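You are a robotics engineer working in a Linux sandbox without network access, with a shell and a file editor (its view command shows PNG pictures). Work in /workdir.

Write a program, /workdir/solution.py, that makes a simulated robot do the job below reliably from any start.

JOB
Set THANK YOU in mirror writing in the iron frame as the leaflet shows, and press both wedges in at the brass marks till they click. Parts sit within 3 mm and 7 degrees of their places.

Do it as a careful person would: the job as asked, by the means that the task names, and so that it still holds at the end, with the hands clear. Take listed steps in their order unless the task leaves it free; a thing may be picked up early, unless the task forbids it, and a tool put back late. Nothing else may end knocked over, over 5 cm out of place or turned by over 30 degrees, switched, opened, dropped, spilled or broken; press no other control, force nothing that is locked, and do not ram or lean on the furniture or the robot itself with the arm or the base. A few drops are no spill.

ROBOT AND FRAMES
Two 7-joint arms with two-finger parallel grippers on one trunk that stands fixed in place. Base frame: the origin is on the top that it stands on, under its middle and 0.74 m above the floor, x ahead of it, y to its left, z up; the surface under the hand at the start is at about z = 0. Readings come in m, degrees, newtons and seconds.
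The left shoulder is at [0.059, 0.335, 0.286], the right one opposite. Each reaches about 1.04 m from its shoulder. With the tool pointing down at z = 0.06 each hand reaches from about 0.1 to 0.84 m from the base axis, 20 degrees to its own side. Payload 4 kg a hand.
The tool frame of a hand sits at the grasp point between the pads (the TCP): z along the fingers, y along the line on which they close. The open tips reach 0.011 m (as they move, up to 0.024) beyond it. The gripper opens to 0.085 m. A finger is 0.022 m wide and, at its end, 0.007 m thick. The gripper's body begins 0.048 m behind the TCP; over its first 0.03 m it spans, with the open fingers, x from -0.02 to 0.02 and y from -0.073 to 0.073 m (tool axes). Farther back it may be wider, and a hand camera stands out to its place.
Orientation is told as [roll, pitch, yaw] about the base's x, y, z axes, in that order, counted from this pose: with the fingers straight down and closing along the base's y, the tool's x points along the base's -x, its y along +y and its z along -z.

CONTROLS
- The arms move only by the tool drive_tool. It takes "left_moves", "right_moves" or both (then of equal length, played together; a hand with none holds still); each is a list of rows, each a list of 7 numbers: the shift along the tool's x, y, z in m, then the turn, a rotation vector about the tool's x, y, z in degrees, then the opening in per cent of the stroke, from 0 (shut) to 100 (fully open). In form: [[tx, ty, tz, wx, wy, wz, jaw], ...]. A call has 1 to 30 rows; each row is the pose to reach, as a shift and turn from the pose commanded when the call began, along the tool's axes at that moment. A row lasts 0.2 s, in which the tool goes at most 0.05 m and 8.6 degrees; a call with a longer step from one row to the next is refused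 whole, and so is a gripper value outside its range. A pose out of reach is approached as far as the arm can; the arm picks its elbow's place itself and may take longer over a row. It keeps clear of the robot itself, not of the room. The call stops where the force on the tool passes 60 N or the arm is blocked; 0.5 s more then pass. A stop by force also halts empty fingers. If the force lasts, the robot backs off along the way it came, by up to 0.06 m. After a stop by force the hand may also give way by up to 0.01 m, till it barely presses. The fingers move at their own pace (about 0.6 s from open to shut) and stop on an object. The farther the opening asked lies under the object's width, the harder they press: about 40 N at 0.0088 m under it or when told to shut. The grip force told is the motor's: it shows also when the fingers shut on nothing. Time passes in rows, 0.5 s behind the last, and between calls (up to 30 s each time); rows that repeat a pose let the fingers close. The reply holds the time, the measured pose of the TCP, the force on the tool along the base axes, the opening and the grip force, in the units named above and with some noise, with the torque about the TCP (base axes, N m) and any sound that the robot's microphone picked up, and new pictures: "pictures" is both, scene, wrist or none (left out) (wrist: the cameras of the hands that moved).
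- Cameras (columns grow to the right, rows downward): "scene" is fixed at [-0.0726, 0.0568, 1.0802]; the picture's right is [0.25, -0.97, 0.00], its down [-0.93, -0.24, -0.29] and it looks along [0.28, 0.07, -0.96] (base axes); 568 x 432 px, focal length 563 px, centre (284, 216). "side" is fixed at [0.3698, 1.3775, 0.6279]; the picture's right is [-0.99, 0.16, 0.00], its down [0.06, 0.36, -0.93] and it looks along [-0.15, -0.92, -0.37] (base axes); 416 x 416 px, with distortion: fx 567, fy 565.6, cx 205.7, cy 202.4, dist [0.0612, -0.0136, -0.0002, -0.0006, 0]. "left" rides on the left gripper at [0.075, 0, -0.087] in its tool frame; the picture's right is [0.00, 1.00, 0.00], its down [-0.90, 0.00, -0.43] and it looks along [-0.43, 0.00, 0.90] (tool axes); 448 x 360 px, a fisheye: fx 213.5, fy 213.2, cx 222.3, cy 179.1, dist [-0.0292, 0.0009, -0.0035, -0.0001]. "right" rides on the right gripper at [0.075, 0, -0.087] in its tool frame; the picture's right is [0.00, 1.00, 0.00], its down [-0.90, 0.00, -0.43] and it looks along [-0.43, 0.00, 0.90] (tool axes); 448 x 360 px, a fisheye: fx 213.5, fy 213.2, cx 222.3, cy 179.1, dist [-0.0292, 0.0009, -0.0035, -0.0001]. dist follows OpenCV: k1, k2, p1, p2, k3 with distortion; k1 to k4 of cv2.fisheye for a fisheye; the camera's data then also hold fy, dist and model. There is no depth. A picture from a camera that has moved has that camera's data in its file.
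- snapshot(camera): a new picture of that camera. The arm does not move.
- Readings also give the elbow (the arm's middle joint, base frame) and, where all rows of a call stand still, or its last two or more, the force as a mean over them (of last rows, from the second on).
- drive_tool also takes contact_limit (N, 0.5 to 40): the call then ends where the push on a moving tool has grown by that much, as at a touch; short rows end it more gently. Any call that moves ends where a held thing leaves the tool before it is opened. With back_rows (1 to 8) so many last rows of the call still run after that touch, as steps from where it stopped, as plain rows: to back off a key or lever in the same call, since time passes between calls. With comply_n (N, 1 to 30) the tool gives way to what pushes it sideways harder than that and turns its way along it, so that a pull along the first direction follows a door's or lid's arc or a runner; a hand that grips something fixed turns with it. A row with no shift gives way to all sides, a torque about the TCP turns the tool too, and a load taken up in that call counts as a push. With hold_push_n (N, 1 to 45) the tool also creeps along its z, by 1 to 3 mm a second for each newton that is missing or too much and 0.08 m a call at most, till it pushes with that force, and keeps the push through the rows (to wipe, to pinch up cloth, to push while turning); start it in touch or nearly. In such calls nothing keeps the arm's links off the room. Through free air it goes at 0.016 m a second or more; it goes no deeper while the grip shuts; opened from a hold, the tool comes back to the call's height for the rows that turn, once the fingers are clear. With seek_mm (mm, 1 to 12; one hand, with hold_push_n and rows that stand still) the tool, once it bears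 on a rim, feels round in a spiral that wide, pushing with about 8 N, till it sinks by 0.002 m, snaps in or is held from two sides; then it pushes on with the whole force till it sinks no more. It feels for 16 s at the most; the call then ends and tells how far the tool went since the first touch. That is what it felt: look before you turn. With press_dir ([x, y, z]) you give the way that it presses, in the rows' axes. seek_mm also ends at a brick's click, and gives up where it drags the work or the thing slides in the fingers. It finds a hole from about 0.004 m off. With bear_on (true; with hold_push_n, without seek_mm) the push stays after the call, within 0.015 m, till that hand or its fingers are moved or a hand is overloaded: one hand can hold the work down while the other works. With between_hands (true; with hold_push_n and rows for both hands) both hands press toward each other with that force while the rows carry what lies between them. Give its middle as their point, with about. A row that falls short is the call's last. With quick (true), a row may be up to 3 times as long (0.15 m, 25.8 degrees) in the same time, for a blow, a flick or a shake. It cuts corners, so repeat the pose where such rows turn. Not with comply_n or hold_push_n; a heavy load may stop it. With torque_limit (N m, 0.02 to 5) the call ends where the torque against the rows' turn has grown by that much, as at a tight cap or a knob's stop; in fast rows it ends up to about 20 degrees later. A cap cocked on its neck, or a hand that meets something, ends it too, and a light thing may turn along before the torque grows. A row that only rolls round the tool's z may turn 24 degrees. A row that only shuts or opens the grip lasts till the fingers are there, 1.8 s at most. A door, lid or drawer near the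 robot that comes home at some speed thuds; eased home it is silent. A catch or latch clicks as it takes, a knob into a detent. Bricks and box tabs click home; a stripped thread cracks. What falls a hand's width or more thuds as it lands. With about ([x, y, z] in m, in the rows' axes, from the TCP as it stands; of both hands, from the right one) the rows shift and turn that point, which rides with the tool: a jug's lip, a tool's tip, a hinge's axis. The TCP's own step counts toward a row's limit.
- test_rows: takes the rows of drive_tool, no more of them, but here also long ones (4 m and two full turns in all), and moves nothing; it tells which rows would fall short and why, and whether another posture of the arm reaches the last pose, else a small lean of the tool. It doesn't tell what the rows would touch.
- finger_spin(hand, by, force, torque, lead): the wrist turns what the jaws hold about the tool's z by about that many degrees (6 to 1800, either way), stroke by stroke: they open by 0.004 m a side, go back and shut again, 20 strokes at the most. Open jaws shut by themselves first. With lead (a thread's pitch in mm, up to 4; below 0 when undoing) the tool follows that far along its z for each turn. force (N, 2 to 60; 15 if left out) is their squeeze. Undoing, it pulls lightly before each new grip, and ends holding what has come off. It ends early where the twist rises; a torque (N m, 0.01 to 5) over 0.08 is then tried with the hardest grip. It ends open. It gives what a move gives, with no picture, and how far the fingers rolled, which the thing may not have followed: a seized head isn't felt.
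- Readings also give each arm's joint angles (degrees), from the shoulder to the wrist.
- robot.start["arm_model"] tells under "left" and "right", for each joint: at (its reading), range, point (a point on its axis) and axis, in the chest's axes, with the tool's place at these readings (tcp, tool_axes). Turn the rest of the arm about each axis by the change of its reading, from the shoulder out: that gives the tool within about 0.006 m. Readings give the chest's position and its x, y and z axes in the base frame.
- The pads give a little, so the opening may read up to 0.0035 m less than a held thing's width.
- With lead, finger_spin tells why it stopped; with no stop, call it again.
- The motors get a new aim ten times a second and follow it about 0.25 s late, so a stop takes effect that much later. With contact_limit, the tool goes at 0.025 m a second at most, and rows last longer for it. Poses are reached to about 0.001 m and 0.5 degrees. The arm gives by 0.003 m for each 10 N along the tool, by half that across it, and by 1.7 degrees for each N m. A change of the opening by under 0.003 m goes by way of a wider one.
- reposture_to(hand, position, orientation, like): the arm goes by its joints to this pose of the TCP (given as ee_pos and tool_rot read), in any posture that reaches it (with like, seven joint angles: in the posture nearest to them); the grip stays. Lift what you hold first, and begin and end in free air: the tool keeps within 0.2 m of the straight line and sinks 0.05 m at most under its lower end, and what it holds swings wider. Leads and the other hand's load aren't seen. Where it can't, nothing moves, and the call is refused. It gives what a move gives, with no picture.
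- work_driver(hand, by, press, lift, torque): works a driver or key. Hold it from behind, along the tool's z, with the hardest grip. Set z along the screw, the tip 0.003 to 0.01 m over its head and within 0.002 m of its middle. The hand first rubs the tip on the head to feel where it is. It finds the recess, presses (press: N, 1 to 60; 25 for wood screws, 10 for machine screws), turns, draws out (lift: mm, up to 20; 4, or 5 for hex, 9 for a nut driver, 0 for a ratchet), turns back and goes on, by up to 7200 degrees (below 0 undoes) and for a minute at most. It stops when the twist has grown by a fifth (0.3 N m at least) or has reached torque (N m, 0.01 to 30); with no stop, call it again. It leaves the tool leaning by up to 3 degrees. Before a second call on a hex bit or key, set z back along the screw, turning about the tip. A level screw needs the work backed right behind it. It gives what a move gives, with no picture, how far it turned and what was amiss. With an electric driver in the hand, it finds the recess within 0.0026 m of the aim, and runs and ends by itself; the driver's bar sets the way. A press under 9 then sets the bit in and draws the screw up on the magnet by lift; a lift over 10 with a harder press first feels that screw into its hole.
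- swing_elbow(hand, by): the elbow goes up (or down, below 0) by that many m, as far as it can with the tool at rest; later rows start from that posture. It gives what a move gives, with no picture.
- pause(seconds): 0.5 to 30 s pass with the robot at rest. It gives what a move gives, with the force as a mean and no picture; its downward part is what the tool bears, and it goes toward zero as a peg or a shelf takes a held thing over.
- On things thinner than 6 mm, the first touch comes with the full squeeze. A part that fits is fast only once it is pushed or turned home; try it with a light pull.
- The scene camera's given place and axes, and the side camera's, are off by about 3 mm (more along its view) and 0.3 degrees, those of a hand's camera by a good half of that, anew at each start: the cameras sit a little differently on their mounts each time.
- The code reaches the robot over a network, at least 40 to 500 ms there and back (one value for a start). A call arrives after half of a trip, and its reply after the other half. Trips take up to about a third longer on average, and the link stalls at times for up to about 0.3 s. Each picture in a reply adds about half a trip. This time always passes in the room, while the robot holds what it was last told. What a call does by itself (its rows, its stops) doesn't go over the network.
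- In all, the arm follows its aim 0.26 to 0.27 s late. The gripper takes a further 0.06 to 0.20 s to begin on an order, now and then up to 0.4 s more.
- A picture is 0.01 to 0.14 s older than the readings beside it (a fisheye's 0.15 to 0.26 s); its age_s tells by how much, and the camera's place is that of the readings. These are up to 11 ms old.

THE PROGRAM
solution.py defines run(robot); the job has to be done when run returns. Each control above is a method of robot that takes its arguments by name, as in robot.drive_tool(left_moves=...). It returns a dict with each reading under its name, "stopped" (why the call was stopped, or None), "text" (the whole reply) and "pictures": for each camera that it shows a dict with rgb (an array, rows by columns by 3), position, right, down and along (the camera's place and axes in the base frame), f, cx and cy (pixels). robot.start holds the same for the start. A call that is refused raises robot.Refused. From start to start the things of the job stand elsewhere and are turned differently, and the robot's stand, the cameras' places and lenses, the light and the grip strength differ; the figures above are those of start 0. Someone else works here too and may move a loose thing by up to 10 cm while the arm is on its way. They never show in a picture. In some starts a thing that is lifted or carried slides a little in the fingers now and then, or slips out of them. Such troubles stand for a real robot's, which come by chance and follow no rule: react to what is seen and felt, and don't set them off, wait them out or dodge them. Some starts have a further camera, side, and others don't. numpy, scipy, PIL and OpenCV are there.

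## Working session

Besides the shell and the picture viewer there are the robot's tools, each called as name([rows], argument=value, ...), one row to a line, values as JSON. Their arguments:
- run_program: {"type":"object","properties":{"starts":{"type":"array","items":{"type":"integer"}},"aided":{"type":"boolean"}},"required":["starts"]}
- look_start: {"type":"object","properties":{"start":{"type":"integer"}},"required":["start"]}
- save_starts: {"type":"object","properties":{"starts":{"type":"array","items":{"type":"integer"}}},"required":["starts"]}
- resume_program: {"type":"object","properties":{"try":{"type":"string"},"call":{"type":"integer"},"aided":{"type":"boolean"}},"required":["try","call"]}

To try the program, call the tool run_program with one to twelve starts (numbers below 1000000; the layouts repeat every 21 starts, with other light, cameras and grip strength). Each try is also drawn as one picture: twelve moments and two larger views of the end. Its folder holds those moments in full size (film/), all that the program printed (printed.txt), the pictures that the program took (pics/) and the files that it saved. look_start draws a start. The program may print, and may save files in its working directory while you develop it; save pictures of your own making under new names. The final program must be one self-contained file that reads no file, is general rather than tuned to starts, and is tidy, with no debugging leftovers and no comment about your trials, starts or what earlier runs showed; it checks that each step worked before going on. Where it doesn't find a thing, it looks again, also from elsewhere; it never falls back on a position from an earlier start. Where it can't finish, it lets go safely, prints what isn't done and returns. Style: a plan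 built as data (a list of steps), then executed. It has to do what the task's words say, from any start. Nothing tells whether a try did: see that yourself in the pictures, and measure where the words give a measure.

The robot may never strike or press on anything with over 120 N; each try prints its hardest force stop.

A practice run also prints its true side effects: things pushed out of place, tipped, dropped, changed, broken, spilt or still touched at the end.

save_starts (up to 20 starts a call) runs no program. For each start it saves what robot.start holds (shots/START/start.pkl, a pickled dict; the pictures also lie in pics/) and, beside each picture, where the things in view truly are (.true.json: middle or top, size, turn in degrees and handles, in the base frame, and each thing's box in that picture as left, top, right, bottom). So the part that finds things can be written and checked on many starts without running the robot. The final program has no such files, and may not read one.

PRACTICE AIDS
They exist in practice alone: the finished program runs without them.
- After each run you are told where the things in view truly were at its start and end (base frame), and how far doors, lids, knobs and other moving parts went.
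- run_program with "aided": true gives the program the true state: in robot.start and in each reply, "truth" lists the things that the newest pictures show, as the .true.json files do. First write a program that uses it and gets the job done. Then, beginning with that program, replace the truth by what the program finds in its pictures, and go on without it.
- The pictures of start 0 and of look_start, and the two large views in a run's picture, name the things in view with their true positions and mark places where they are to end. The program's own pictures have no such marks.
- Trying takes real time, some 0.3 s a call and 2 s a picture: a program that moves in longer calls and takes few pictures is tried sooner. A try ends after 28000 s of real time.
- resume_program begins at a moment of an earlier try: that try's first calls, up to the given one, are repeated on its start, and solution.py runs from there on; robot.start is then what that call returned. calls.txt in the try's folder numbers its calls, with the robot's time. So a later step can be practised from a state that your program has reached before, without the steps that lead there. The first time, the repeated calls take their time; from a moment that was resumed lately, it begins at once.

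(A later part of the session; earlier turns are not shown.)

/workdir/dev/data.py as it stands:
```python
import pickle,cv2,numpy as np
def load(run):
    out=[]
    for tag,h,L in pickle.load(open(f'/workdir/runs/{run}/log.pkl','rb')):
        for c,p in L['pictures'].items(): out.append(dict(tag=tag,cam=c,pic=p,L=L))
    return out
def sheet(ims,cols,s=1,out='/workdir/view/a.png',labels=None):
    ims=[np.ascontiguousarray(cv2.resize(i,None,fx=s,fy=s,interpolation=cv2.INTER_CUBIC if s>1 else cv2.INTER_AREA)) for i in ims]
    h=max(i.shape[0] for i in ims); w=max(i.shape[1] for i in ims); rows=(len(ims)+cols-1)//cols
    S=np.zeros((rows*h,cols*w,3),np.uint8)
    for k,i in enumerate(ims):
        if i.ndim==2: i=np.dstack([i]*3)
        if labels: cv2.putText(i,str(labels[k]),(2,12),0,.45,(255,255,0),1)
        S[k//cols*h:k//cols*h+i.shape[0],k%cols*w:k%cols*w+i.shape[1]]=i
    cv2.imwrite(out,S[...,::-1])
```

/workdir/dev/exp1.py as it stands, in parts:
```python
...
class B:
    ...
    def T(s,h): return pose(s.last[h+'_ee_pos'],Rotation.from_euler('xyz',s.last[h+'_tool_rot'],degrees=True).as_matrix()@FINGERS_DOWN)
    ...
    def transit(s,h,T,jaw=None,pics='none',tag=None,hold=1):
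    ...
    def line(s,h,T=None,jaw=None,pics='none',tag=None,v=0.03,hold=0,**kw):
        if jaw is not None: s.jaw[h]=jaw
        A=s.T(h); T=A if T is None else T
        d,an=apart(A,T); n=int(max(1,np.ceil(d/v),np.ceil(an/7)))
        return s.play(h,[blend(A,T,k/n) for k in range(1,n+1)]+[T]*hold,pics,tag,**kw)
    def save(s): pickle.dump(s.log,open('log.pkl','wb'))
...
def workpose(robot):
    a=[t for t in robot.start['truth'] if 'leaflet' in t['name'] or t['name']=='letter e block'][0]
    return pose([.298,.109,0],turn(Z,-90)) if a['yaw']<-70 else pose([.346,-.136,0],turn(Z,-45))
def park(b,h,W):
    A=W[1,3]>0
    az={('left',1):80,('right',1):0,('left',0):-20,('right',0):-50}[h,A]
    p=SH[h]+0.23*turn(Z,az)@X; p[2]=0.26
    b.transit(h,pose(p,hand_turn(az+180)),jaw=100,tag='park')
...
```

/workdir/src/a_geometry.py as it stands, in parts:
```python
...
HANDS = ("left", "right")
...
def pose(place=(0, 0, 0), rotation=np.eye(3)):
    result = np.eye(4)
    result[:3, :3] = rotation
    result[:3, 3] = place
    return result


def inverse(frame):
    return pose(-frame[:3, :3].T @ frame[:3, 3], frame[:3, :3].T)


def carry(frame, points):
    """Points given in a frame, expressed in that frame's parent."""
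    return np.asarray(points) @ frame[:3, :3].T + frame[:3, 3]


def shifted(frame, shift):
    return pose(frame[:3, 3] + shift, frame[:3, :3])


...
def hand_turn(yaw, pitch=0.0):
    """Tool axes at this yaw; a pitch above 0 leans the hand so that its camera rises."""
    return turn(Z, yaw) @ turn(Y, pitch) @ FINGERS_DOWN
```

run_program(starts=[0,13], aided=true)

```text
start 0: the program ran to its end; ended at 455 s after 186 calls; force stops 0; side effects: none; picture: runs/005_start0/film.png
truly, at the start (base frame, m): letter t block middle [0.13, 0.24, 0.012], turned 66.0 degrees; letter h block middle [0.458, 0.284, 0.011], turned -152.0 degrees; letter a block middle [0.245, 0.225, 0.021], turned 42.0 degrees; letter n block middle [0.176, 0.129, 0.015], turned -77.0 degrees; letter k block middle [0.115, 0.163, 0.012], turned 122.0 degrees; spacing bar middle [0.379, 0.349, 0.016], turned 7.0 degrees; heart block middle [0.4, -0.001, 0.021], turned -159.0 degrees; letter y block middle [0.204, -0.042, 0.021], turned 61.0 degrees; letter o block middle [0.389, 0.286, 0.021], turned 115.0 degrees; letter u block middle [0.212, 0.322, 0.021], turned -143.0 degrees; heart block middle [0.284, -0.161, 0.021], turned -156.0 degrees; spacing bar middle [0.42, -0.169, 0.016], turned 3.0 degrees; brass wedge middle [0.344, 0.218, 0.023], turned -162.0 degrees; brass wedge middle [0.393, 0.105, 0.023], turned -155.0 degrees; iron type frame middle [0.298, 0.109, 0.017], turned -90.0 degrees; type setting leaflet middle [0.573, 0.109, 0.133], turned -90.0 degrees
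truly, at the end (base frame, m): letter t block middle [0.13, 0.24, 0.012], turned 66.0 degrees; letter h block middle [0.458, 0.284, 0.011], turned -152.0 degrees; letter a block middle [0.245, 0.225, 0.021], turned 42.0 degrees; letter n block middle [0.176, 0.129, 0.015], turned -77.0 degrees; letter k block middle [0.115, 0.163, 0.012], turned 122.0 degrees; spacing bar middle [0.379, 0.349, 0.016], turned 7.0 degrees; heart block middle [0.412, -0.069, 0.021], turned -166.0 degrees; letter y block middle [0.204, -0.042, 0.021], turned 61.0 degrees; letter o block middle [0.389, 0.286, 0.021], turned 115.0 degrees; letter u block middle [0.212, 0.322, 0.021], turned -143.0 degrees; heart block middle [0.284, -0.161, 0.021], turned -156.0 degrees; spacing bar middle [0.42, -0.169, 0.016], turned 3.0 degrees; brass wedge middle [0.344, 0.218, 0.023], turned -162.0 degrees; brass wedge middle [0.393, 0.105, 0.023], turned -155.0 degrees; letter r block middle [0.233, -0.136, 0.021], turned -90.0 degrees; letter e block middle [0.293, 0.354, 0.021], turned -90.0 degrees
5 F=[0.0, 0.5, -0.1] w=0.0846 g=0.0 q=[ 21  -8  18 123   3  65  -4] id=[  0  -7 122   0  65   0]  
.
.
.
.
.
.
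.
.
.
.
.
.
.
.
.
.
.
.
.
.
.
.
.
.
.
.
.
.
.
.
.
.
.
.
.
.
.
.
.
.
.
.
.
.
.
.
.
.
.
.
.
.
.
.
.
.
.
.
.
.
.
.
.
.
.
.
.
.
.
.
.
.
.
.
.
.
.
.
.
.
.
.
.
.
.
.
.
.
.
.
.
.
.
.
.
.
.
.
.
.
.
.
.
.
.
.
.
.
.
.
.
.
.
.
.
.
.
.
.
.
.
.
.
.
.
.
.
.
.
.
.
.
.
.
.
.
.
.
.
.
.
.
.
.
.
.
.
.
.
.
.
.
.
.
.
.
.
.
.
.
.
.
.
.
.
.
.
.
.
.
.
.
.
.
.
.
.
.
.
.
.
.
.
.
.
.
.
.
.
.
.
.
.
.
.
.
.
.
.
.
.
.
.
.
.
.
.
.
.
.
.
.
.
.
.
.
.
.
.
.
.
.
.
.
.
.
.
.
.
.
.
.
.
.
.
.
.
.
.
.
.
.
.
.
.
.
.
.
.
.
.
.
.
.
.
.
.
.
.
.
.
.
.
.
.
.
.
.
.
.
.
.
.
.
.
.
.
.
.
.
.
.
.
.
.
.
.
.
.
.
.
.
.
.
.
.
.
.
.
.
.
.
.
.
.
.
.
.
.
.
.
.
.
.
.
.
.
.
.
.
.
.
.
.
.
.
.
.
.
.
.
.
.
.
.
.
.
.
.
.
.
.
.
.
.
.
.
.
.
.
.
.
.
.
.
.
.
.
.
.
.
.
.
.
.
.
.
.
.
.
.
.
.
.
.
.
.
.
.
.
.
.
.
.
.
.
.
.
.
.
.
.
.
.
.
.
.
.
.
.
.
.
.
.
.
.
.
.
.
.
.
.
.
.
.
.
.
.
.
.
.
.
.
.
.
.
.
.
.
.
.
.
.
.
.
.
.
.
.
.
.
.
.
.
.
.
.
.
.
.
.
.
.
.
.
.
.
.
.
.
.
.
.
.
.
.
.
.
.
.
.
.
.
.
.
.
.
.
.
.
.
.
.
.
.
.
.
.
.
.
.
.
.
.
.
.
.
.
.
.
.
.
.
.
.
.
.
.
.
.
.
.
.
.
.
.
.
.
.
.
.
.
.
.
.
.
.
.
.
.
.
.
.
.
.
.
.
.
.
.
.
.
.
.
.
.
.
.
.
.
.
.
.
.
.
.
.
.
.
.
.
.
.
.
.
.
.
.
.
.
.
.
.
.
.
.
.
.
.
.
.
.
.
.
.
.
.
.
.
.
.
.
.
.
.
.
.
.
.
.
.
.
.
.
.
.
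.
.
.
.
.
.
.
.
.
.
.
.
.
.
.
.
.
.
.
.
.
.
.
.
.
.
.
.
.
.
.
.
.
.
.
.
.
.
.
.
.
.
.
.
.
.
.
.
.
.
.
.
.
.
.
.
.
.
.
.
.
.
.
.
.
.
.
.
.
.
.
.
.
.
.
.
.
.
.
.
.
.
.
.
.
.
.
.
.
.
.
.
.
.
.
.
.
.
.
.
.
.
.
.
.
.
.
.
.
.
.
.
.
.
.
.
.
.
.
.
.
.
.
.
.
.
.
.
.
.
.
.
.
.
.
.
.
.
.
.
.
.
.
.
.
.
.
.
.
.
.
.
.
.
.
.
.
.
.
.
.
.
.
.
.
.
.
.
.
.
.
.
.
.
.
.
.
.
.
.
.
.
.
.
.
.
.
.
.
.
.
.
.
.
.
.
.
.
.
.
.
.
.
.
.
.
.
.
.
.
.
.
.
.
.
.
.
.
.
.
.
.
.
.
.
.
.
.
.
.
.
.
.
.
.
.
.
.
.
.
.
.
.
.
.
.
.
.
.
.
.
.
.
.
.
.
.
.
.
.
.
.
.
.
.
.
.
.
.
.
.
.
.
.
.
.
.
.
.
.
.
.
.
.
.
.
.
.
.
.
.
.
.
.
.
.
.
.
.
.
.
.
.
.
.
.
.
.
.
.
.
.
.
.
.
.
.
.
.
.
.
.
.
.
.
.
.
.
.
.
.
.
.
.
.
.
.
.
.
.
.
.
.
.
.
.
.
.
.
.
.
.
.
.
.
.
.
.
.
.
.
.
.
.
.
.
.
.
.
.
.
.
.
.
.
.
.
.
.
.
.
.
.
.
.
.
.
.
.
.
.
.
.
.
.
.
.
.
.
.
.
.
.
.
.
.
.
.
.
.
.
.
.
.
.
.
.
.
.
.
.
.
.
.
.
.
.
.
.
.
.
.
.
.
.
.
.
.
.
.
.
.
.
.
.
.
.
.
.
.
.
.
.
.
.
.
.
.
.
.
.
.
.
.
.
.
.
.
.
.
.
.
.
.
.
.
.
.
.
.
.
.
.
.
.
.
.
.
.
.
.
.
.
.
.
.
.
.
.
.
.
.
.
.
.
.
.
.
.
.
.
.
.
.
.
.
.
.
.
.
.
.
.
.
.
.
.
.
.
.
.
.
.
.
.
.
.
.
.
.
.
.
.
.
.
.
.
.
.
.
.
.
.
.
.
.
.
.
.
.
.
.
.
.
.
.
.
.
.
.
.
.
.
.
.
.
.
.
.
.
.
.
.
.
.
.
.
.
.
.
.
.
.
.

start 13: the program ran to its end; ended at 349 s after 102 calls; force stops 0; side effects: none; picture: runs/005_start13/film.png
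truly, at the start (base frame, m): letter t block middle [0.132, -0.167, 0.012], turned -135.0 degrees; letter h block middle [0.139, 0.094, 0.012], turned -115.0 degrees; letter a block middle [0.404, -0.234, 0.021], turned -28.0 degrees; letter n block middle [0.573, -0.412, 0.012], turned -51.0 degrees; letter k block middle [0.211, 0.052, 0.021], turned 87.0 degrees; spacing bar middle [0.25, -0.017, 0.016], turned -175.0 degrees; heart block middle [0.488, -0.247, 0.021], turned 5.0 degrees; letter y block middle [0.53, -0.382, 0.016], turned -134.0 degrees; letter o block middle [0.295, -0.256, 0.016], turned 176.0 degrees; letter u block middle [0.077, -0.129, 0.012], turned 1.0 degrees; heart block middle [0.222, -0.247, 0.012], turned -9.0 degrees; spacing bar middle [0.404, -0.378, 0.013], turned 52.0 degrees; brass wedge middle [0.385, 0.057, 0.017], turned 45.0 degrees; brass wedge middle [0.474, -0.091, 0.023], turned -104.0 degrees; iron type frame middle [0.346, -0.136, 0.017], turned -45.0 degrees; type setting leaflet middle [0.54, 0.058, 0.133], turned -45.0 degrees
truly, at the end (base frame, m): letter t block middle [0.132, -0.167, 0.012], turned -135.0 degrees; letter h block middle [0.139, 0.094, 0.012], turned -115.0 degrees; letter a block middle [0.404, -0.234, 0.021], turned -28.0 degrees; letter n block middle [0.573, -0.412, 0.012], turned -51.0 degrees; letter k block middle [0.211, 0.052, 0.021], turned 87.0 degrees; spacing bar middle [0.25, -0.017, 0.016], turned -175.0 degrees; heart block middle [0.488, -0.247, 0.021], turned 5.0 degrees; letter y block middle [0.53, -0.382, 0.016], turned -134.0 degrees; letter o block middle [0.295, -0.256, 0.016], turned 176.0 degrees; letter u block middle [0.077, -0.129, 0.012], turned 1.0 degrees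; heart block middle [0.222, -0.247, 0.012], turned -9.0 degrees; spacing bar middle [0.404, -0.378, 0.013], turned 52.0 degrees; brass wedge middle [0.386, 0.058, 0.012], turned 148.0 degrees; brass wedge middle [0.474, -0.091, 0.023], turned -104.0 degrees; letter e block middle [0.169, 0.033, 0.021], turned -45.0 degrees; type setting leaflet middle [0.542, 0.061, 0.133], turned -46.0 degrees
4 F=[-1.3, 0.1, 0.6] w=0.0855 g=0.0 q=[-46  -8   4 123   1  65  -1] id=[-50  -7 123   0  65   0]  
.
.
.
.
.
.
.
.
.
.
.
.
.
.
.
.
.
.
.
.
.
.
.
.
.
.
.
.
.
.
.
.
.
.
.
.
.
.
.
.
.
.
.
.
.
.
.
.
.
.
.
.
.
.
.
.
.
.
.
.
.
.
.
.
.
.
.
.
.
.
.
.
.
.
.
.
.
.
.
.
.
.
.
.
.
.
.
.
.
.
.
.
.
.
.
.
.
.
.
.
.
.
.
.
.
.
.
.
.
.
.
.
.
.
.
.
.
.
.
.
.
.
.
.
.
.
.
.
.
.
.
.
.
.
.
.
.
.
.
.
.
.
.
.
.
.
.
.
.
.
.
.
.
.
.
.
.
.
.
.
.
.
.
.
.
.
.
.
.
.
.
.
.
.
.
.
.
.
.
.
.
.
.
.
.
.
.
.
.
.
.
.
.
.
.
.
.
.
.
.
.
.
.
.
.
.
.
.
.
.
.
.
.
.
.
.
.
.
.
.
.
.
.
.
.
.
.
.
.
.
.
.
.
.
.
.
.
.
.
.
.
.
.
.
.
.
.
.
.
.
.
.
.
.
.
.
.
.
.
.
.
.
.
.
.
.
.
.
.
.
.
.
.
.
.
.
.
.
.
.
.
.
.
.
.
.
.
.
.
.
.
.
.
.
.
.
.
.
.
.
.
.
.
.
.
.
.
.
.
.
.
.
.
.
.
.
.
.
.
.
.
.
.
.
.
.
.
.
.
.
.
.
.
.
.
.
.
.
.
.
.
.
.
.
.
.
.
.
.
.
.
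.
.
.
.
.
.
.
.
.
.
.
.
.
.
.
.
.
.
.
.
.
.
.
.
.
.
.
.
.
.
.
.
.
.
.
.
.
.
.
.
.
.
.
.
.
.
.
.
.
.
.
.
.
.
.
.
.
.
.
.
.
.
.
.
.
.
.
.
.
.
.
.
.
.
.
.
.
.
.
.
.
.
.
.
.
.
.
.
.
.
.
.
.
.
.
.
.
.
.
.
.
.
.
.
.
.
.
.
.
.
.
.
.
.
.
.
.
.
.
.
.
.
.
.
.
.
.
.
.
.
.
.
.
.
.
.
.
.
.
.
.
.
.
.
.
.
.
.
.
.
.
.
.
.
.
.
.
.
.
.
.
.
.
.
.
.
.
.
.
.
.
.
.
.
.
.
.
.
.
.
.
.
.
.
.
.
.
.
.
.
.
.
.
.
.
.
.
.
.
.
.
.
.
.
.
.
.
.
.
.
.
.
.
.
.
.
.
.
.
.
.
.
.
.
.
.
.
.
.
.
.
.
.
.
.
.
.
.
.
.
.
.
.
.
.
.
.
.
.
.
.
.
.
.
.
.
.
.
.
.
.
.
.
.
.
.
.
.
.
.
.
.
.
.
.
.
.
.
.
.
.
.
.
.
.
.
.
.
.
.
.
.
.
.
.
.
.
.
.
.
.
.
.
.
.
.
.
.
.
.
.
.
.
.
.
.
.
.
.
.
.
.
.
.
.
.
.
.
.
.
.
.
.
.
.
.
.
.
.
.
.
.
.
.
.
.
.
.
.
.
.
.
.
.
.
.
.
.
.
.
.
.
.
.
.
.
.
.
.
.
.
.
.
.
.
.
.
.
.
.
.
.
.
.
.
.
.
.
.
.
.
.
.
.
.
.
.
.
.
.
.
.
.
.
.
.
.
.
.
.
.
.
.
.
.
.
.
.
.
.
.
.
.
.
.
.
.
.
.
.
.
.
.
.
.
.
.
.
.
.
.
.
.
.
.
.
.
.
.
.
.
.
.
.
.
.
.
.
.
.
.
.
.
.
.
.
.
.
.
.
.
.
.
.
.
.
.
.
.
.
.
.
.
.
.
.
.
.
.
.
.
.
.
.
.
.
.
.
.
.
.
.
.
.
.
.
.
.
.
.
.
.
.
.
.
.
.
.
.
.
.
.
.
.
.
.
.
.
.
.
.
.
.
.
.
.
.
.
.
.
.
.
.
.
.
.
.
.
.
.
.
.
.
.
.
.
.
.
.
.
.
.
.
.
.
.
.
.
.
.
.
.
.
.
.
.
.
.
.
.
.
.
.
.
.
.
.
.
.
.
.
.
.
.
.
.
.
.
.
.
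.
.
.
.
.
.
.
.
.
.
.
.
.
.
.
.
.
.
.
.
.
.
.
.
.
.
.
.
.
.
.
.
.
.
.
.
.
.
.
.
.
.
.
.
.
.
.
.
.
.
.
.
.
.
.
.
.
.
.
.
.
.
.
.
.
.
.
.
.
.
.
.
.
.
.
.
.
.
.
.
.
.
.
.
.
.
.
.
.
.
.
.
.
.
.
.
.
.
.
.
.
.
.
.
.
.
.
.
.
.
.
.
.
.
.
.
.
.
.
.
.
.
.
.
.
.
.
.
.
.
.
.
.
.
.
.
.
.
.
.
.
.
.
.
.
.
.
.
.
.
.
.
.
.
.
.
.
.
.
.
.
.
.
.
.
.
.
.
.
.
.
.
.
.
.
.
.
.
.
.
.
.
.
.
.
.
.
.
.
.
.
.
.
.
.
.
.
.
.
.
.
.
.
.
.
.
.
.
.
.
.
.
.
.
.
.
.
.
.
.
.
.
.
.
.
.
.
.
.
.
.
.
.
.
.
.
.
.
.
.
.
.
.
.
.
.
.
.
.
```

```bash
cd /workdir
grep -E "^rep|REFUSED" runs/005_start0/printed.txt | cut -c1-190 | head -8; grep -A1 -E "TOUCH[a-z]" runs/005_start0/printed.txt | grep -v '^--' | sed -e 's/ q=.*id=\[[^]]*\]//' | cut -c1-210 | head -6; grep "after" runs/005_start0/printed.txt | sed -e 's/ w=.*//'; grep "TOUCH at" runs/005_start0/printed.txt;  grep corr runs/005_start0/printed.txt | sed -e 's/ F=.*//'| head -4
```

```text
rep dt=6.4 real=3.0 frame1 e=[ 0.2 -0.4  0.3] 0.19 q=[ 31  26  -2 131   2  23  98] like=[ 33  26   0 131   0  23 100]  
rep dt=3.7 real=1.8 frame2 e=[ 0.1  0.1 -0.4] 0.23 q=[ 27  38  -4 106 -10  53 156] like=[ 29  38   0 107 -13  54 158]  
rep dt=14.0 real=6.8 frame3 e=[-0.4  0.3 -0. ] 0.19 q=[  61   27    1  129   -1   24 -106] like=[  60   27    0  129    0   24 -107]  
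rep dt=10.3 real=3.8 frame6 e=[ 0.2  0.  -0.4] 0.25 q=[ 15  23  -3 140   4  16  81] like=[ 18  23   0 141   0  17  85]  
rep dt=9.6 real=3.5 frame7 e=[-0.  -0.3 -0.2] 0.23 q=[ 76  24   1 137  -2  19 -90] like=[ 75  24   0 137   0  19 -92]  
rep dt=1.8 real=1.3 hub e=[-0.7  0.4  0. ] 0.32 q=[ 40  22  -3 126   2  32  45] like=[ 43  22   0 126   0  32  47]  
rep dt=3.2 real=2.4 frame0 e=[ 0.1 -0.1  0. ] 0.17 q=[ 64  22  -2 122   8  16 -12] like=[ 66  22   0 122   5  16  -9]  
rep dt=5.4 real=2.9 frame1 e=[ 0.   0.2 -0.4] 0.14 q=[  74   42    1   95   -1   44 -101] like=[  73   42    0   95    0   43 -102]  
t=201.6 l TOUCHfloor p=[0.2981 0.1095 0.0377] e=[0.1 0.5 5.7] 0.22 F=[0.5, -0.3, 0.4] w=0.0001 g=29.3 stopped in row 10 (left hand): the force on the tool changed by as much as was asked; the commanded pose now
t=202.8 l after p=[0.2981 0.1094 0.0377] e=[ 0.  -0.1  0. ] 0.00 F=[-0.2, -0.5, 0.1] w=0.0001 g=29.2  {'left_mean force': [-0.03, -0.09, 0.23], 'right_mean force': [-0.31, 0.21, 0.4]}
t=208.2 l TOUCHrim p=[0.2986 0.0479 0.0489] e=[0.6 0.4 3.9] 0.24 F=[0.0, -0.1, 1.1] w=0.0001 g=29.3 stopped in row 10 (left hand): the force on the tool changed by as much as was asked; the commanded pose now l
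t=209.4 l after p=[0.2987 0.0478 0.0489] e=[ 0.1 -0.1  0. ] 0.00 F=[-0.3, -0.9, -0.1] w=0.0001 g=29.3  {'left_mean force': [0.14, 0.11, 0.26], 'right_mean force': [0.07, 0.2, 0.12]}
t=215.7 l TOUCHboard p=[ 0.2982 -0.0024  0.033 ] e=[ 0.2 -1.4  4. ] 0.24 F=[-0.3, -0.1, 0.7] w=0.0001 g=29.5 stopped in row 15 (left hand): the force on the tool changed by as much as was asked; the commanded p
t=216.9 l after p=[ 0.2983 -0.0025  0.033 ] e=[ 0.1 -0.1  0. ] 0.00 F=[0.1, 0.3, 0.5] w=0.0001 g=29.1  {'left_mean force': [0.12, 0.22, 0.23], 'right_mean force': [-0.05, 0.14, 0.07]}
t=202.8 l after p=[0.2981 0.1094 0.0377] e=[ 0.  -0.1  0. ] 0.00 F=[-0.2, -0.5, 0.1]
t=209.4 l after p=[0.2987 0.0478 0.0489] e=[ 0.1 -0.1  0. ] 0.00 F=[-0.3, -0.9, -0.1]
t=216.9 l after p=[ 0.2983 -0.0025  0.033 ] e=[ 0.1 -0.1  0. ] 0.00 F=[0.1, 0.3, 0.5]
t=224.4 l after p=[0.1718 0.0289 0.024 ] e=[-0.3  1.  -0.1] 0.00 F=[-0.6, -0.1, 0.4]
t=232.7 l after p=[0.2988 0.0645 0.0415] e=[0.2 0.  0. ] 0.10 F=[-1.0, 0.1, -0.5]
t=238.9 l after p=[0.2983 0.153  0.0417] e=[0. 0. 0.] 0.00 F=[-0.6, 0.2, 0.8]
t=243.9 l after p=[0.3293 0.109  0.0423] e=[0. 0. 0.] 0.00 F=[0.2, -0.4, -0.2]
t=248.8 l after p=[0.2668 0.108  0.0425] e=[ 0.3 -0.1 -0.1] 0.00 F=[-0.6, -0.5, 0.1]
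t=398.3 r after p=[0.2972 0.1086 0.0379] e=[0.1 0.2 0. ] 0.00 F=[0.0, -0.2, 0.0]
t=405.8 r after p=[0.2983 0.0472 0.0489] e=[0.1 0.1 0. ] 0.10 F=[0.9, -0.8, 0.4]
t=412.7 r after p=[ 0.2969 -0.0003  0.0327] e=[ 0.1 -0.1  0. ] 0.00 F=[-1.0, 0.0, 0.5]
t=421.0 r after p=[0.1739 0.0286 0.024 ] e=[0.  0.2 0. ] 0.14 F=[-0.5, -0.2, 0.6]
t=429.3 r after p=[0.299  0.0644 0.0426] e=[0.1 0.  0. ] 0.00 F=[-0.4, 0.2, 0.1]
t=436.3 r after p=[0.2983 0.1531 0.0405] e=[0.2 0.  0.2] 0.00 F=[-0.5, -1.0, -0.5]
t=442.7 r after p=[0.3329 0.1107 0.043 ] e=[-0.1  0.   0. ] 0.10 F=[-1.1, 0.3, 2.9]
t=448.9 r after p=[0.2631 0.1086 0.0431] e=[0.1 0.  0. ] 0.00 F=[-0.1, -1.0, -0.4]
TOUCH at [44.5  0.8 41.5]
TOUCH at [-44.    0.3  41.7]
TOUCH at [ 0.  31.3 42.3]
TOUCH at [  1.  -31.2  42.5]
TOUCH at [44.6  1.  42.6]
TOUCH at [-44.1   0.3  40.5]
TOUCH at [-1.7 34.9 43. ]
TOUCH at [  0.4 -34.9  43.1]
t=228.8 l corr p=[0.2973 0.0689 0.0429] e=[-0.7 -0.1  0.9] 0.14
t=234.7 l corr p=[0.2988 0.1492 0.0422] e=[0.8 0.2 0.2] 0.17
t=240.7 l corr p=[0.3282 0.1094 0.0428] e=[0.2 0.4 0.8] 0.36
t=245.9 l corr p=[0.2679 0.1086 0.0414] e=[-0.1 -0.4 -0.6] 0.25
```

```bash
cd /workdir; grep -B1 -A1 corr runs/005_start0/printed.txt | grep -v '^--' | sed -e 's/ w=.*id=\[[^]]*\]//' -e 's/the force on the tool changed.*//' | cut -c1-150; grep -m1 -o "stopped in row.*" runs/005_start0/printed.txt
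```

```text
t=228.0 l  p=[0.2986 0.07   0.0407] e=[ 0.6  1.  -1.3] 0.22 F=[-0.2, 0.2, 0.6]  
t=228.8 l corr p=[0.2973 0.0689 0.0429] e=[-0.7 -0.1  0.9] 0.14 F=[-0.3, -0.2, 0.3]  
t=231.5 l TOUCH[1. 0. 0.] p=[0.2986 0.0645 0.0415] e=[ 0.6  4.5 -0.5] 0.17 F=[0.8, 0.0, 0.2] stopped in row 11 (left hand): 
t=233.9 l  p=[0.2976 0.1493 0.0412] e=[-0.4  0.3 -0.8] 0.64 F=[-0.2, 0.0, 0.2]  
t=234.7 l corr p=[0.2988 0.1492 0.0422] e=[0.8 0.2 0.2] 0.17 F=[0.2, -0.3, 0.5]  
t=237.7 l TOUCH[-1. -0. -0.] p=[0.2983 0.153  0.0417] e=[ 0.3 -5.  -0.3] 0.17 F=[0.2, -0.5, 0.0] stopped in row 12 (left hand): 
t=239.9 l  p=[0.3283 0.1093 0.0417] e=[ 0.3  0.3 -0.3] 0.25 F=[0.0, 0.5, 0.2]  
t=240.7 l corr p=[0.3282 0.1094 0.0428] e=[0.2 0.4 0.8] 0.36 F=[0.5, 0.2, -0.2]  
t=242.7 l TOUCH[0. 1. 0.] p=[0.3293 0.109  0.0423] e=[-7.7  0.   0.3] 0.22 F=[-0.2, -0.6, 0.3] stopped in row 7 (left hand): 
t=245.1 l  p=[0.268  0.11   0.0413] e=[ 0.   1.  -0.7] 0.10 F=[-0.8, 0.0, 0.3]  
t=245.9 l corr p=[0.2679 0.1086 0.0414] e=[-0.1 -0.4 -0.6] 0.25 F=[0.7, -0.2, -0.7]  
t=247.6 l TOUCH[-0. -1. -0.] p=[0.2665 0.1081 0.0426] e=[ 7.5 -0.9  0.6] 0.25 F=[0.1, -0.4, -0.7] stopped in row 6 (left hand): 
t=424.4 r  p=[0.2978 0.07   0.0423] e=[-0.2  1.   0.3] 0.32 F=[0.7, -0.2, 0.1]  
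t=425.3 r corr p=[0.2981 0.0688 0.0413] e=[ 0.1 -0.2 -0.7] 0.22 F=[0.5, 0.3, 0.1]  
t=428.1 r TOUCH[1. 0. 0.] p=[0.2989 0.0644 0.0426] e=[0.9 4.4 0.6] 0.10 F=[-0.3, 1.2, 0.2] stopped in row 11 (right hand): 
t=430.7 r  p=[0.2974 0.15   0.0427] e=[-0.6  1.   0.7] 0.00 F=[-0.3, -0.3, -0.7]  
t=431.5 r corr p=[0.2979 0.1478 0.0418] e=[-0.1 -1.2 -0.2] 0.10 F=[0.2, -0.1, -0.1]  
t=435.1 r TOUCH[-1. -0. -0.] p=[0.2981 0.1531 0.0403] e=[ 0.1 -4.9 -1.7] 0.10 F=[0.1, 0.0, 0.3] stopped in row 15 (right hand): 
t=437.5 r  p=[0.3283 0.1079 0.0418] e=[ 0.3 -1.1 -0.2] 0.41 F=[0.0, 0.4, 0.8]  
t=438.2 r corr p=[0.3275 0.1095 0.0428] e=[-0.5  0.5  0.8] 0.14 F=[-0.3, -0.6, -0.7]  
t=441.5 r TOUCH[0. 1. 0.] p=[0.333  0.1107 0.043 ] e=[-4.   1.7  1. ] 0.14 F=[-0.3, 0.2, 0.8] stopped in row 13 (right hand): 
t=443.9 r  p=[0.2685 0.1086 0.0408] e=[ 0.5 -0.4 -1.2] 0.24 F=[-0.2, -0.5, -0.7]  
t=444.7 r corr p=[0.2675 0.1086 0.0414] e=[-0.5 -0.4 -0.6] 0.57 F=[-0.4, -1.2, -0.1]  
t=447.7 r TOUCH[-0. -1. -0.] p=[0.263  0.1086 0.0431] e=[ 4.  -0.4  1.1] 0.41 F=[0.4, -0.2, -0.1] stopped in row 12 (right hand): 
stopped in row 10 (left hand): the force on the tool changed by as much as was asked; the commanded pose now lies on the row's line, as far along as the tool got {'stopped in row 10 (left hand)': "the force on the tool changed by as much as was asked; the commanded pose now lies on the row's line, as far along as the tool got"}
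```

```bash
cd /workdir
cat > solution.py <<'E'
import sys; sys.path.insert(0,'/workdir/dev')
from exp1 import *
def run(robot):
    sys.stdout=open('dev.txt','w')
    b=B(robot); W=workpose(robot)
    for h in HANDS:
        b.line(h,shifted(b.T(h),[-0.05,0,0.03]))
        park(b,h,W)
    rng=np.random.default_rng(0)
    for h in HANDS:
        R=W[:3,:3]@hand_turn(0 if h=='right' else 180)
        b.transit(h,pose(carry(W,[0,0,.1]),R),jaw=0)
        if h=='left':
          # noise
          cmd=np.zeros(3); T0=b.T(h)
          for size in (0,.0002,.001,.005,.02):
            E=[]
            for k in range(8):
                d=np.array([0,0,size*(1 if k%2 else -1)]); cmd+=d
                b.last=robot.drive_tool(**{h+'_moves':[[*map(float,d),0,0,0,0]]})
                E.append((inverse(T0)@b.T(h))[:3,3]-cmd)
            print('NOISE',size,np.round(np.array(E).T*1000,1).tolist())
          for k in range(4):
                b.last=robot.drive_tool(**{h+'_moves':[[0,0,.001*j*(1 if k%2 else -1),0,0,0,0] for j in range(1,11)]+[[0,0,.01*(1 if k%2 else -1),0,0,0,0]]*5})
                cmd+=[0,0,.01*(1 if k%2 else -1)]; e1=(inverse(T0)@b.T(h))[:3,3]-cmd
                b.last=robot.pause(seconds=1); e2=(inverse(T0)@b.T(h))[:3,3]-cmd
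                print('NOISE slow',np.round(e1*1000,1),np.round(e2*1000,1))
        b.line(h,pose(carry(W,[0,0,.06]),R))
        for depth in (.003,.006,.009):
            for d,s0 in [(Y,.028),(-Y,.028)]:
                z=.049-depth
                b.line(h,pose(carry(W,d*s0+[0,0,z]),R))
                b.line(h,pose(carry(W,d*(s0+.011)+[0,0,z]),R),v=.0005,contact_limit=4,tag=f'TOUCH{d}'); b.line(h,None,hold=2,tag='after')
                print('TOUCH at',h,np.round(carry(inverse(W),b.T(h)[:3,3])*1000,1))
        b.line(h,pose(carry(W,[0,0,.045]),R)); b.line(h,pose(carry(W,[0,0,.12]),R))
        if h=='left':
            # the right hand's camera looks at the left gripper
            b.transit(h,pose([.30,.22,.14],hand_turn(90)),jaw=35)
            b.transit('right',pose([.30,-.02,.12],hand_turn(90,-50)),pics='wrist',tag='grip')
            b.transit(h,pose([.30,.22,.14],hand_turn(180))); b.log.append(('grip','right',robot.snapshot(camera='right'))); print('LEFT',b.T(h).tolist())
            b.log.append(('grip','side',robot.snapshot(camera='side')))
            park(b,'right',W)
        park(b,h,W)
    b.save(); sys.stdout.flush()
E
```

```text
(no output)
```

run_program(starts=[0], aided=true)

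```text
start 0: the program ran to its end; ended at 174 s after 104 calls; force stops 0; side effects: none; picture: runs/006_start0/film.png
truly, at the start (base frame, m): letter t block middle [0.13, 0.24, 0.012], turned 66.0 degrees; letter h block middle [0.458, 0.284, 0.011], turned -152.0 degrees; letter a block middle [0.245, 0.225, 0.021], turned 42.0 degrees; letter n block middle [0.176, 0.129, 0.015], turned -77.0 degrees; letter k block middle [0.115, 0.163, 0.012], turned 122.0 degrees; spacing bar middle [0.379, 0.349, 0.016], turned 7.0 degrees; heart block middle [0.4, -0.001, 0.021], turned -159.0 degrees; letter y block middle [0.204, -0.042, 0.021], turned 61.0 degrees; letter o block middle [0.389, 0.286, 0.021], turned 115.0 degrees; letter u block middle [0.212, 0.322, 0.021], turned -143.0 degrees; heart block middle [0.284, -0.161, 0.021], turned -156.0 degrees; spacing bar middle [0.42, -0.169, 0.016], turned 3.0 degrees; brass wedge middle [0.344, 0.218, 0.023], turned -162.0 degrees; brass wedge middle [0.393, 0.105, 0.023], turned -155.0 degrees; iron type frame middle [0.298, 0.109, 0.017], turned -90.0 degrees; type setting leaflet middle [0.573, 0.109, 0.133], turned -90.0 degrees
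truly, at the end (base frame, m): letter t block middle [0.13, 0.24, 0.012], turned 66.0 degrees; letter h block middle [0.458, 0.284, 0.011], turned -152.0 degrees; letter a block middle [0.245, 0.225, 0.021], turned 42.0 degrees; letter n block middle [0.176, 0.129, 0.015], turned -77.0 degrees; letter k block middle [0.115, 0.163, 0.012], turned 122.0 degrees; spacing bar middle [0.379, 0.349, 0.016], turned 7.0 degrees; heart block middle [0.4, -0.001, 0.021], turned -159.0 degrees; letter y block middle [0.204, -0.042, 0.021], turned 61.0 degrees; letter o block middle [0.389, 0.286, 0.021], turned 115.0 degrees; letter u block middle [0.212, 0.322, 0.021], turned -143.0 degrees; heart block middle [0.284, -0.161, 0.021], turned -156.0 degrees; spacing bar middle [0.42, -0.169, 0.016], turned 3.0 degrees; brass wedge middle [0.344, 0.218, 0.023], turned -162.0 degrees; brass wedge middle [0.393, 0.105, 0.023], turned -155.0 degrees; letter r block middle [0.233, -0.136, 0.021], turned -90.0 degrees; letter e block middle [0.293, 0.354, 0.021], turned -90.0 degrees
```

```bash
cd /workdir; grep -E "NOISE|TOUCH at" runs/006_start0/dev.txt; python3 - <<'E'
import sys; sys.path.insert(0,'dev')
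from data import *
D=load('006_start0'); sheet([d['pic']['rgb'] for d in D],3,1.3)
E
```

```text
NOISE 0 [[-0.1, -0.1, -0.1, -0.1, -0.1, -0.1, -0.1, -0.1], [-0.3, -0.3, -0.3, -0.3, -0.3, -0.3, -0.3, -0.3], [-0.3, -0.2, -0.2, -0.2, -0.2, -0.2, -0.2, -0.2]]
NOISE 0.0002 [[-0.1, -0.6, -0.7, -0.7, -0.7, -0.7, -0.7, -0.7], [-0.3, -1.3, -1.2, -1.2, -1.2, -1.2, -1.2, -1.2], [-0.0, -1.5, -1.2, -1.4, -1.2, -1.4, -1.2, -1.4]]
NOISE 0.001 [[-1.6, -1.6, -1.5, -1.2, -1.1, -1.5, -0.0, -0.0], [-1.0, -0.9, -1.0, -1.2, -1.3, -2.4, -1.6, -1.7], [-0.4, -0.2, -0.2, -1.0, -1.2, -1.2, -1.2, -1.0]]
NOISE 0.005 [[-0.3, -1.0, -1.1, -0.7, -1.0, -0.4, -0.9, -1.2], [-1.3, -1.7, -1.5, -1.1, -1.0, -1.4, -0.9, -1.9], [-1.4, -1.8, -2.1, -0.9, -1.0, -0.7, -0.6, -1.2]]
NOISE 0.02 [[-1.2, -1.3, -0.5, -1.0, -0.7, -0.2, -0.7, 0.2], [-3.0, -2.7, -2.0, -2.2, -1.7, -2.2, -1.6, -1.6], [-2.2, -1.6, -1.4, -0.9, -0.4, -0.4, -1.0, -0.4]]
NOISE slow [-0.7 -1.3 -0.5] [-0.7 -1.3 -0.6]
NOISE slow [-0.8 -1.4 -1.3] [-0.8 -1.4 -1.2]
NOISE slow [-0.9 -1.4 -1.3] [-0.9 -1.4 -1.3]
NOISE slow [-0.3 -1.4 -1.7] [-0.3 -1.4 -1.6]
TOUCH at left [-0.8 36.4 46. ]
TOUCH at left [  0.7 -36.2  46. ]
TOUCH at left [ 0.1 31.4 42.6]
TOUCH at left [  0.3 -35.9  43.5]
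TOUCH at left [ 0.3 30.4 39.6]
TOUCH at left [ -0.3 -30.1  39.8]
TOUCH at right [-0.4 36.5 46.4]
TOUCH at right [ -1.  -36.3  46.3]
TOUCH at right [ 0.7 31.5 42.4]
TOUCH at right [ -1.  -36.2  43.2]
TOUCH at right [-0.2 30.6 40.4]
TOUCH at right [ -0.4 -30.2  40.1]
```

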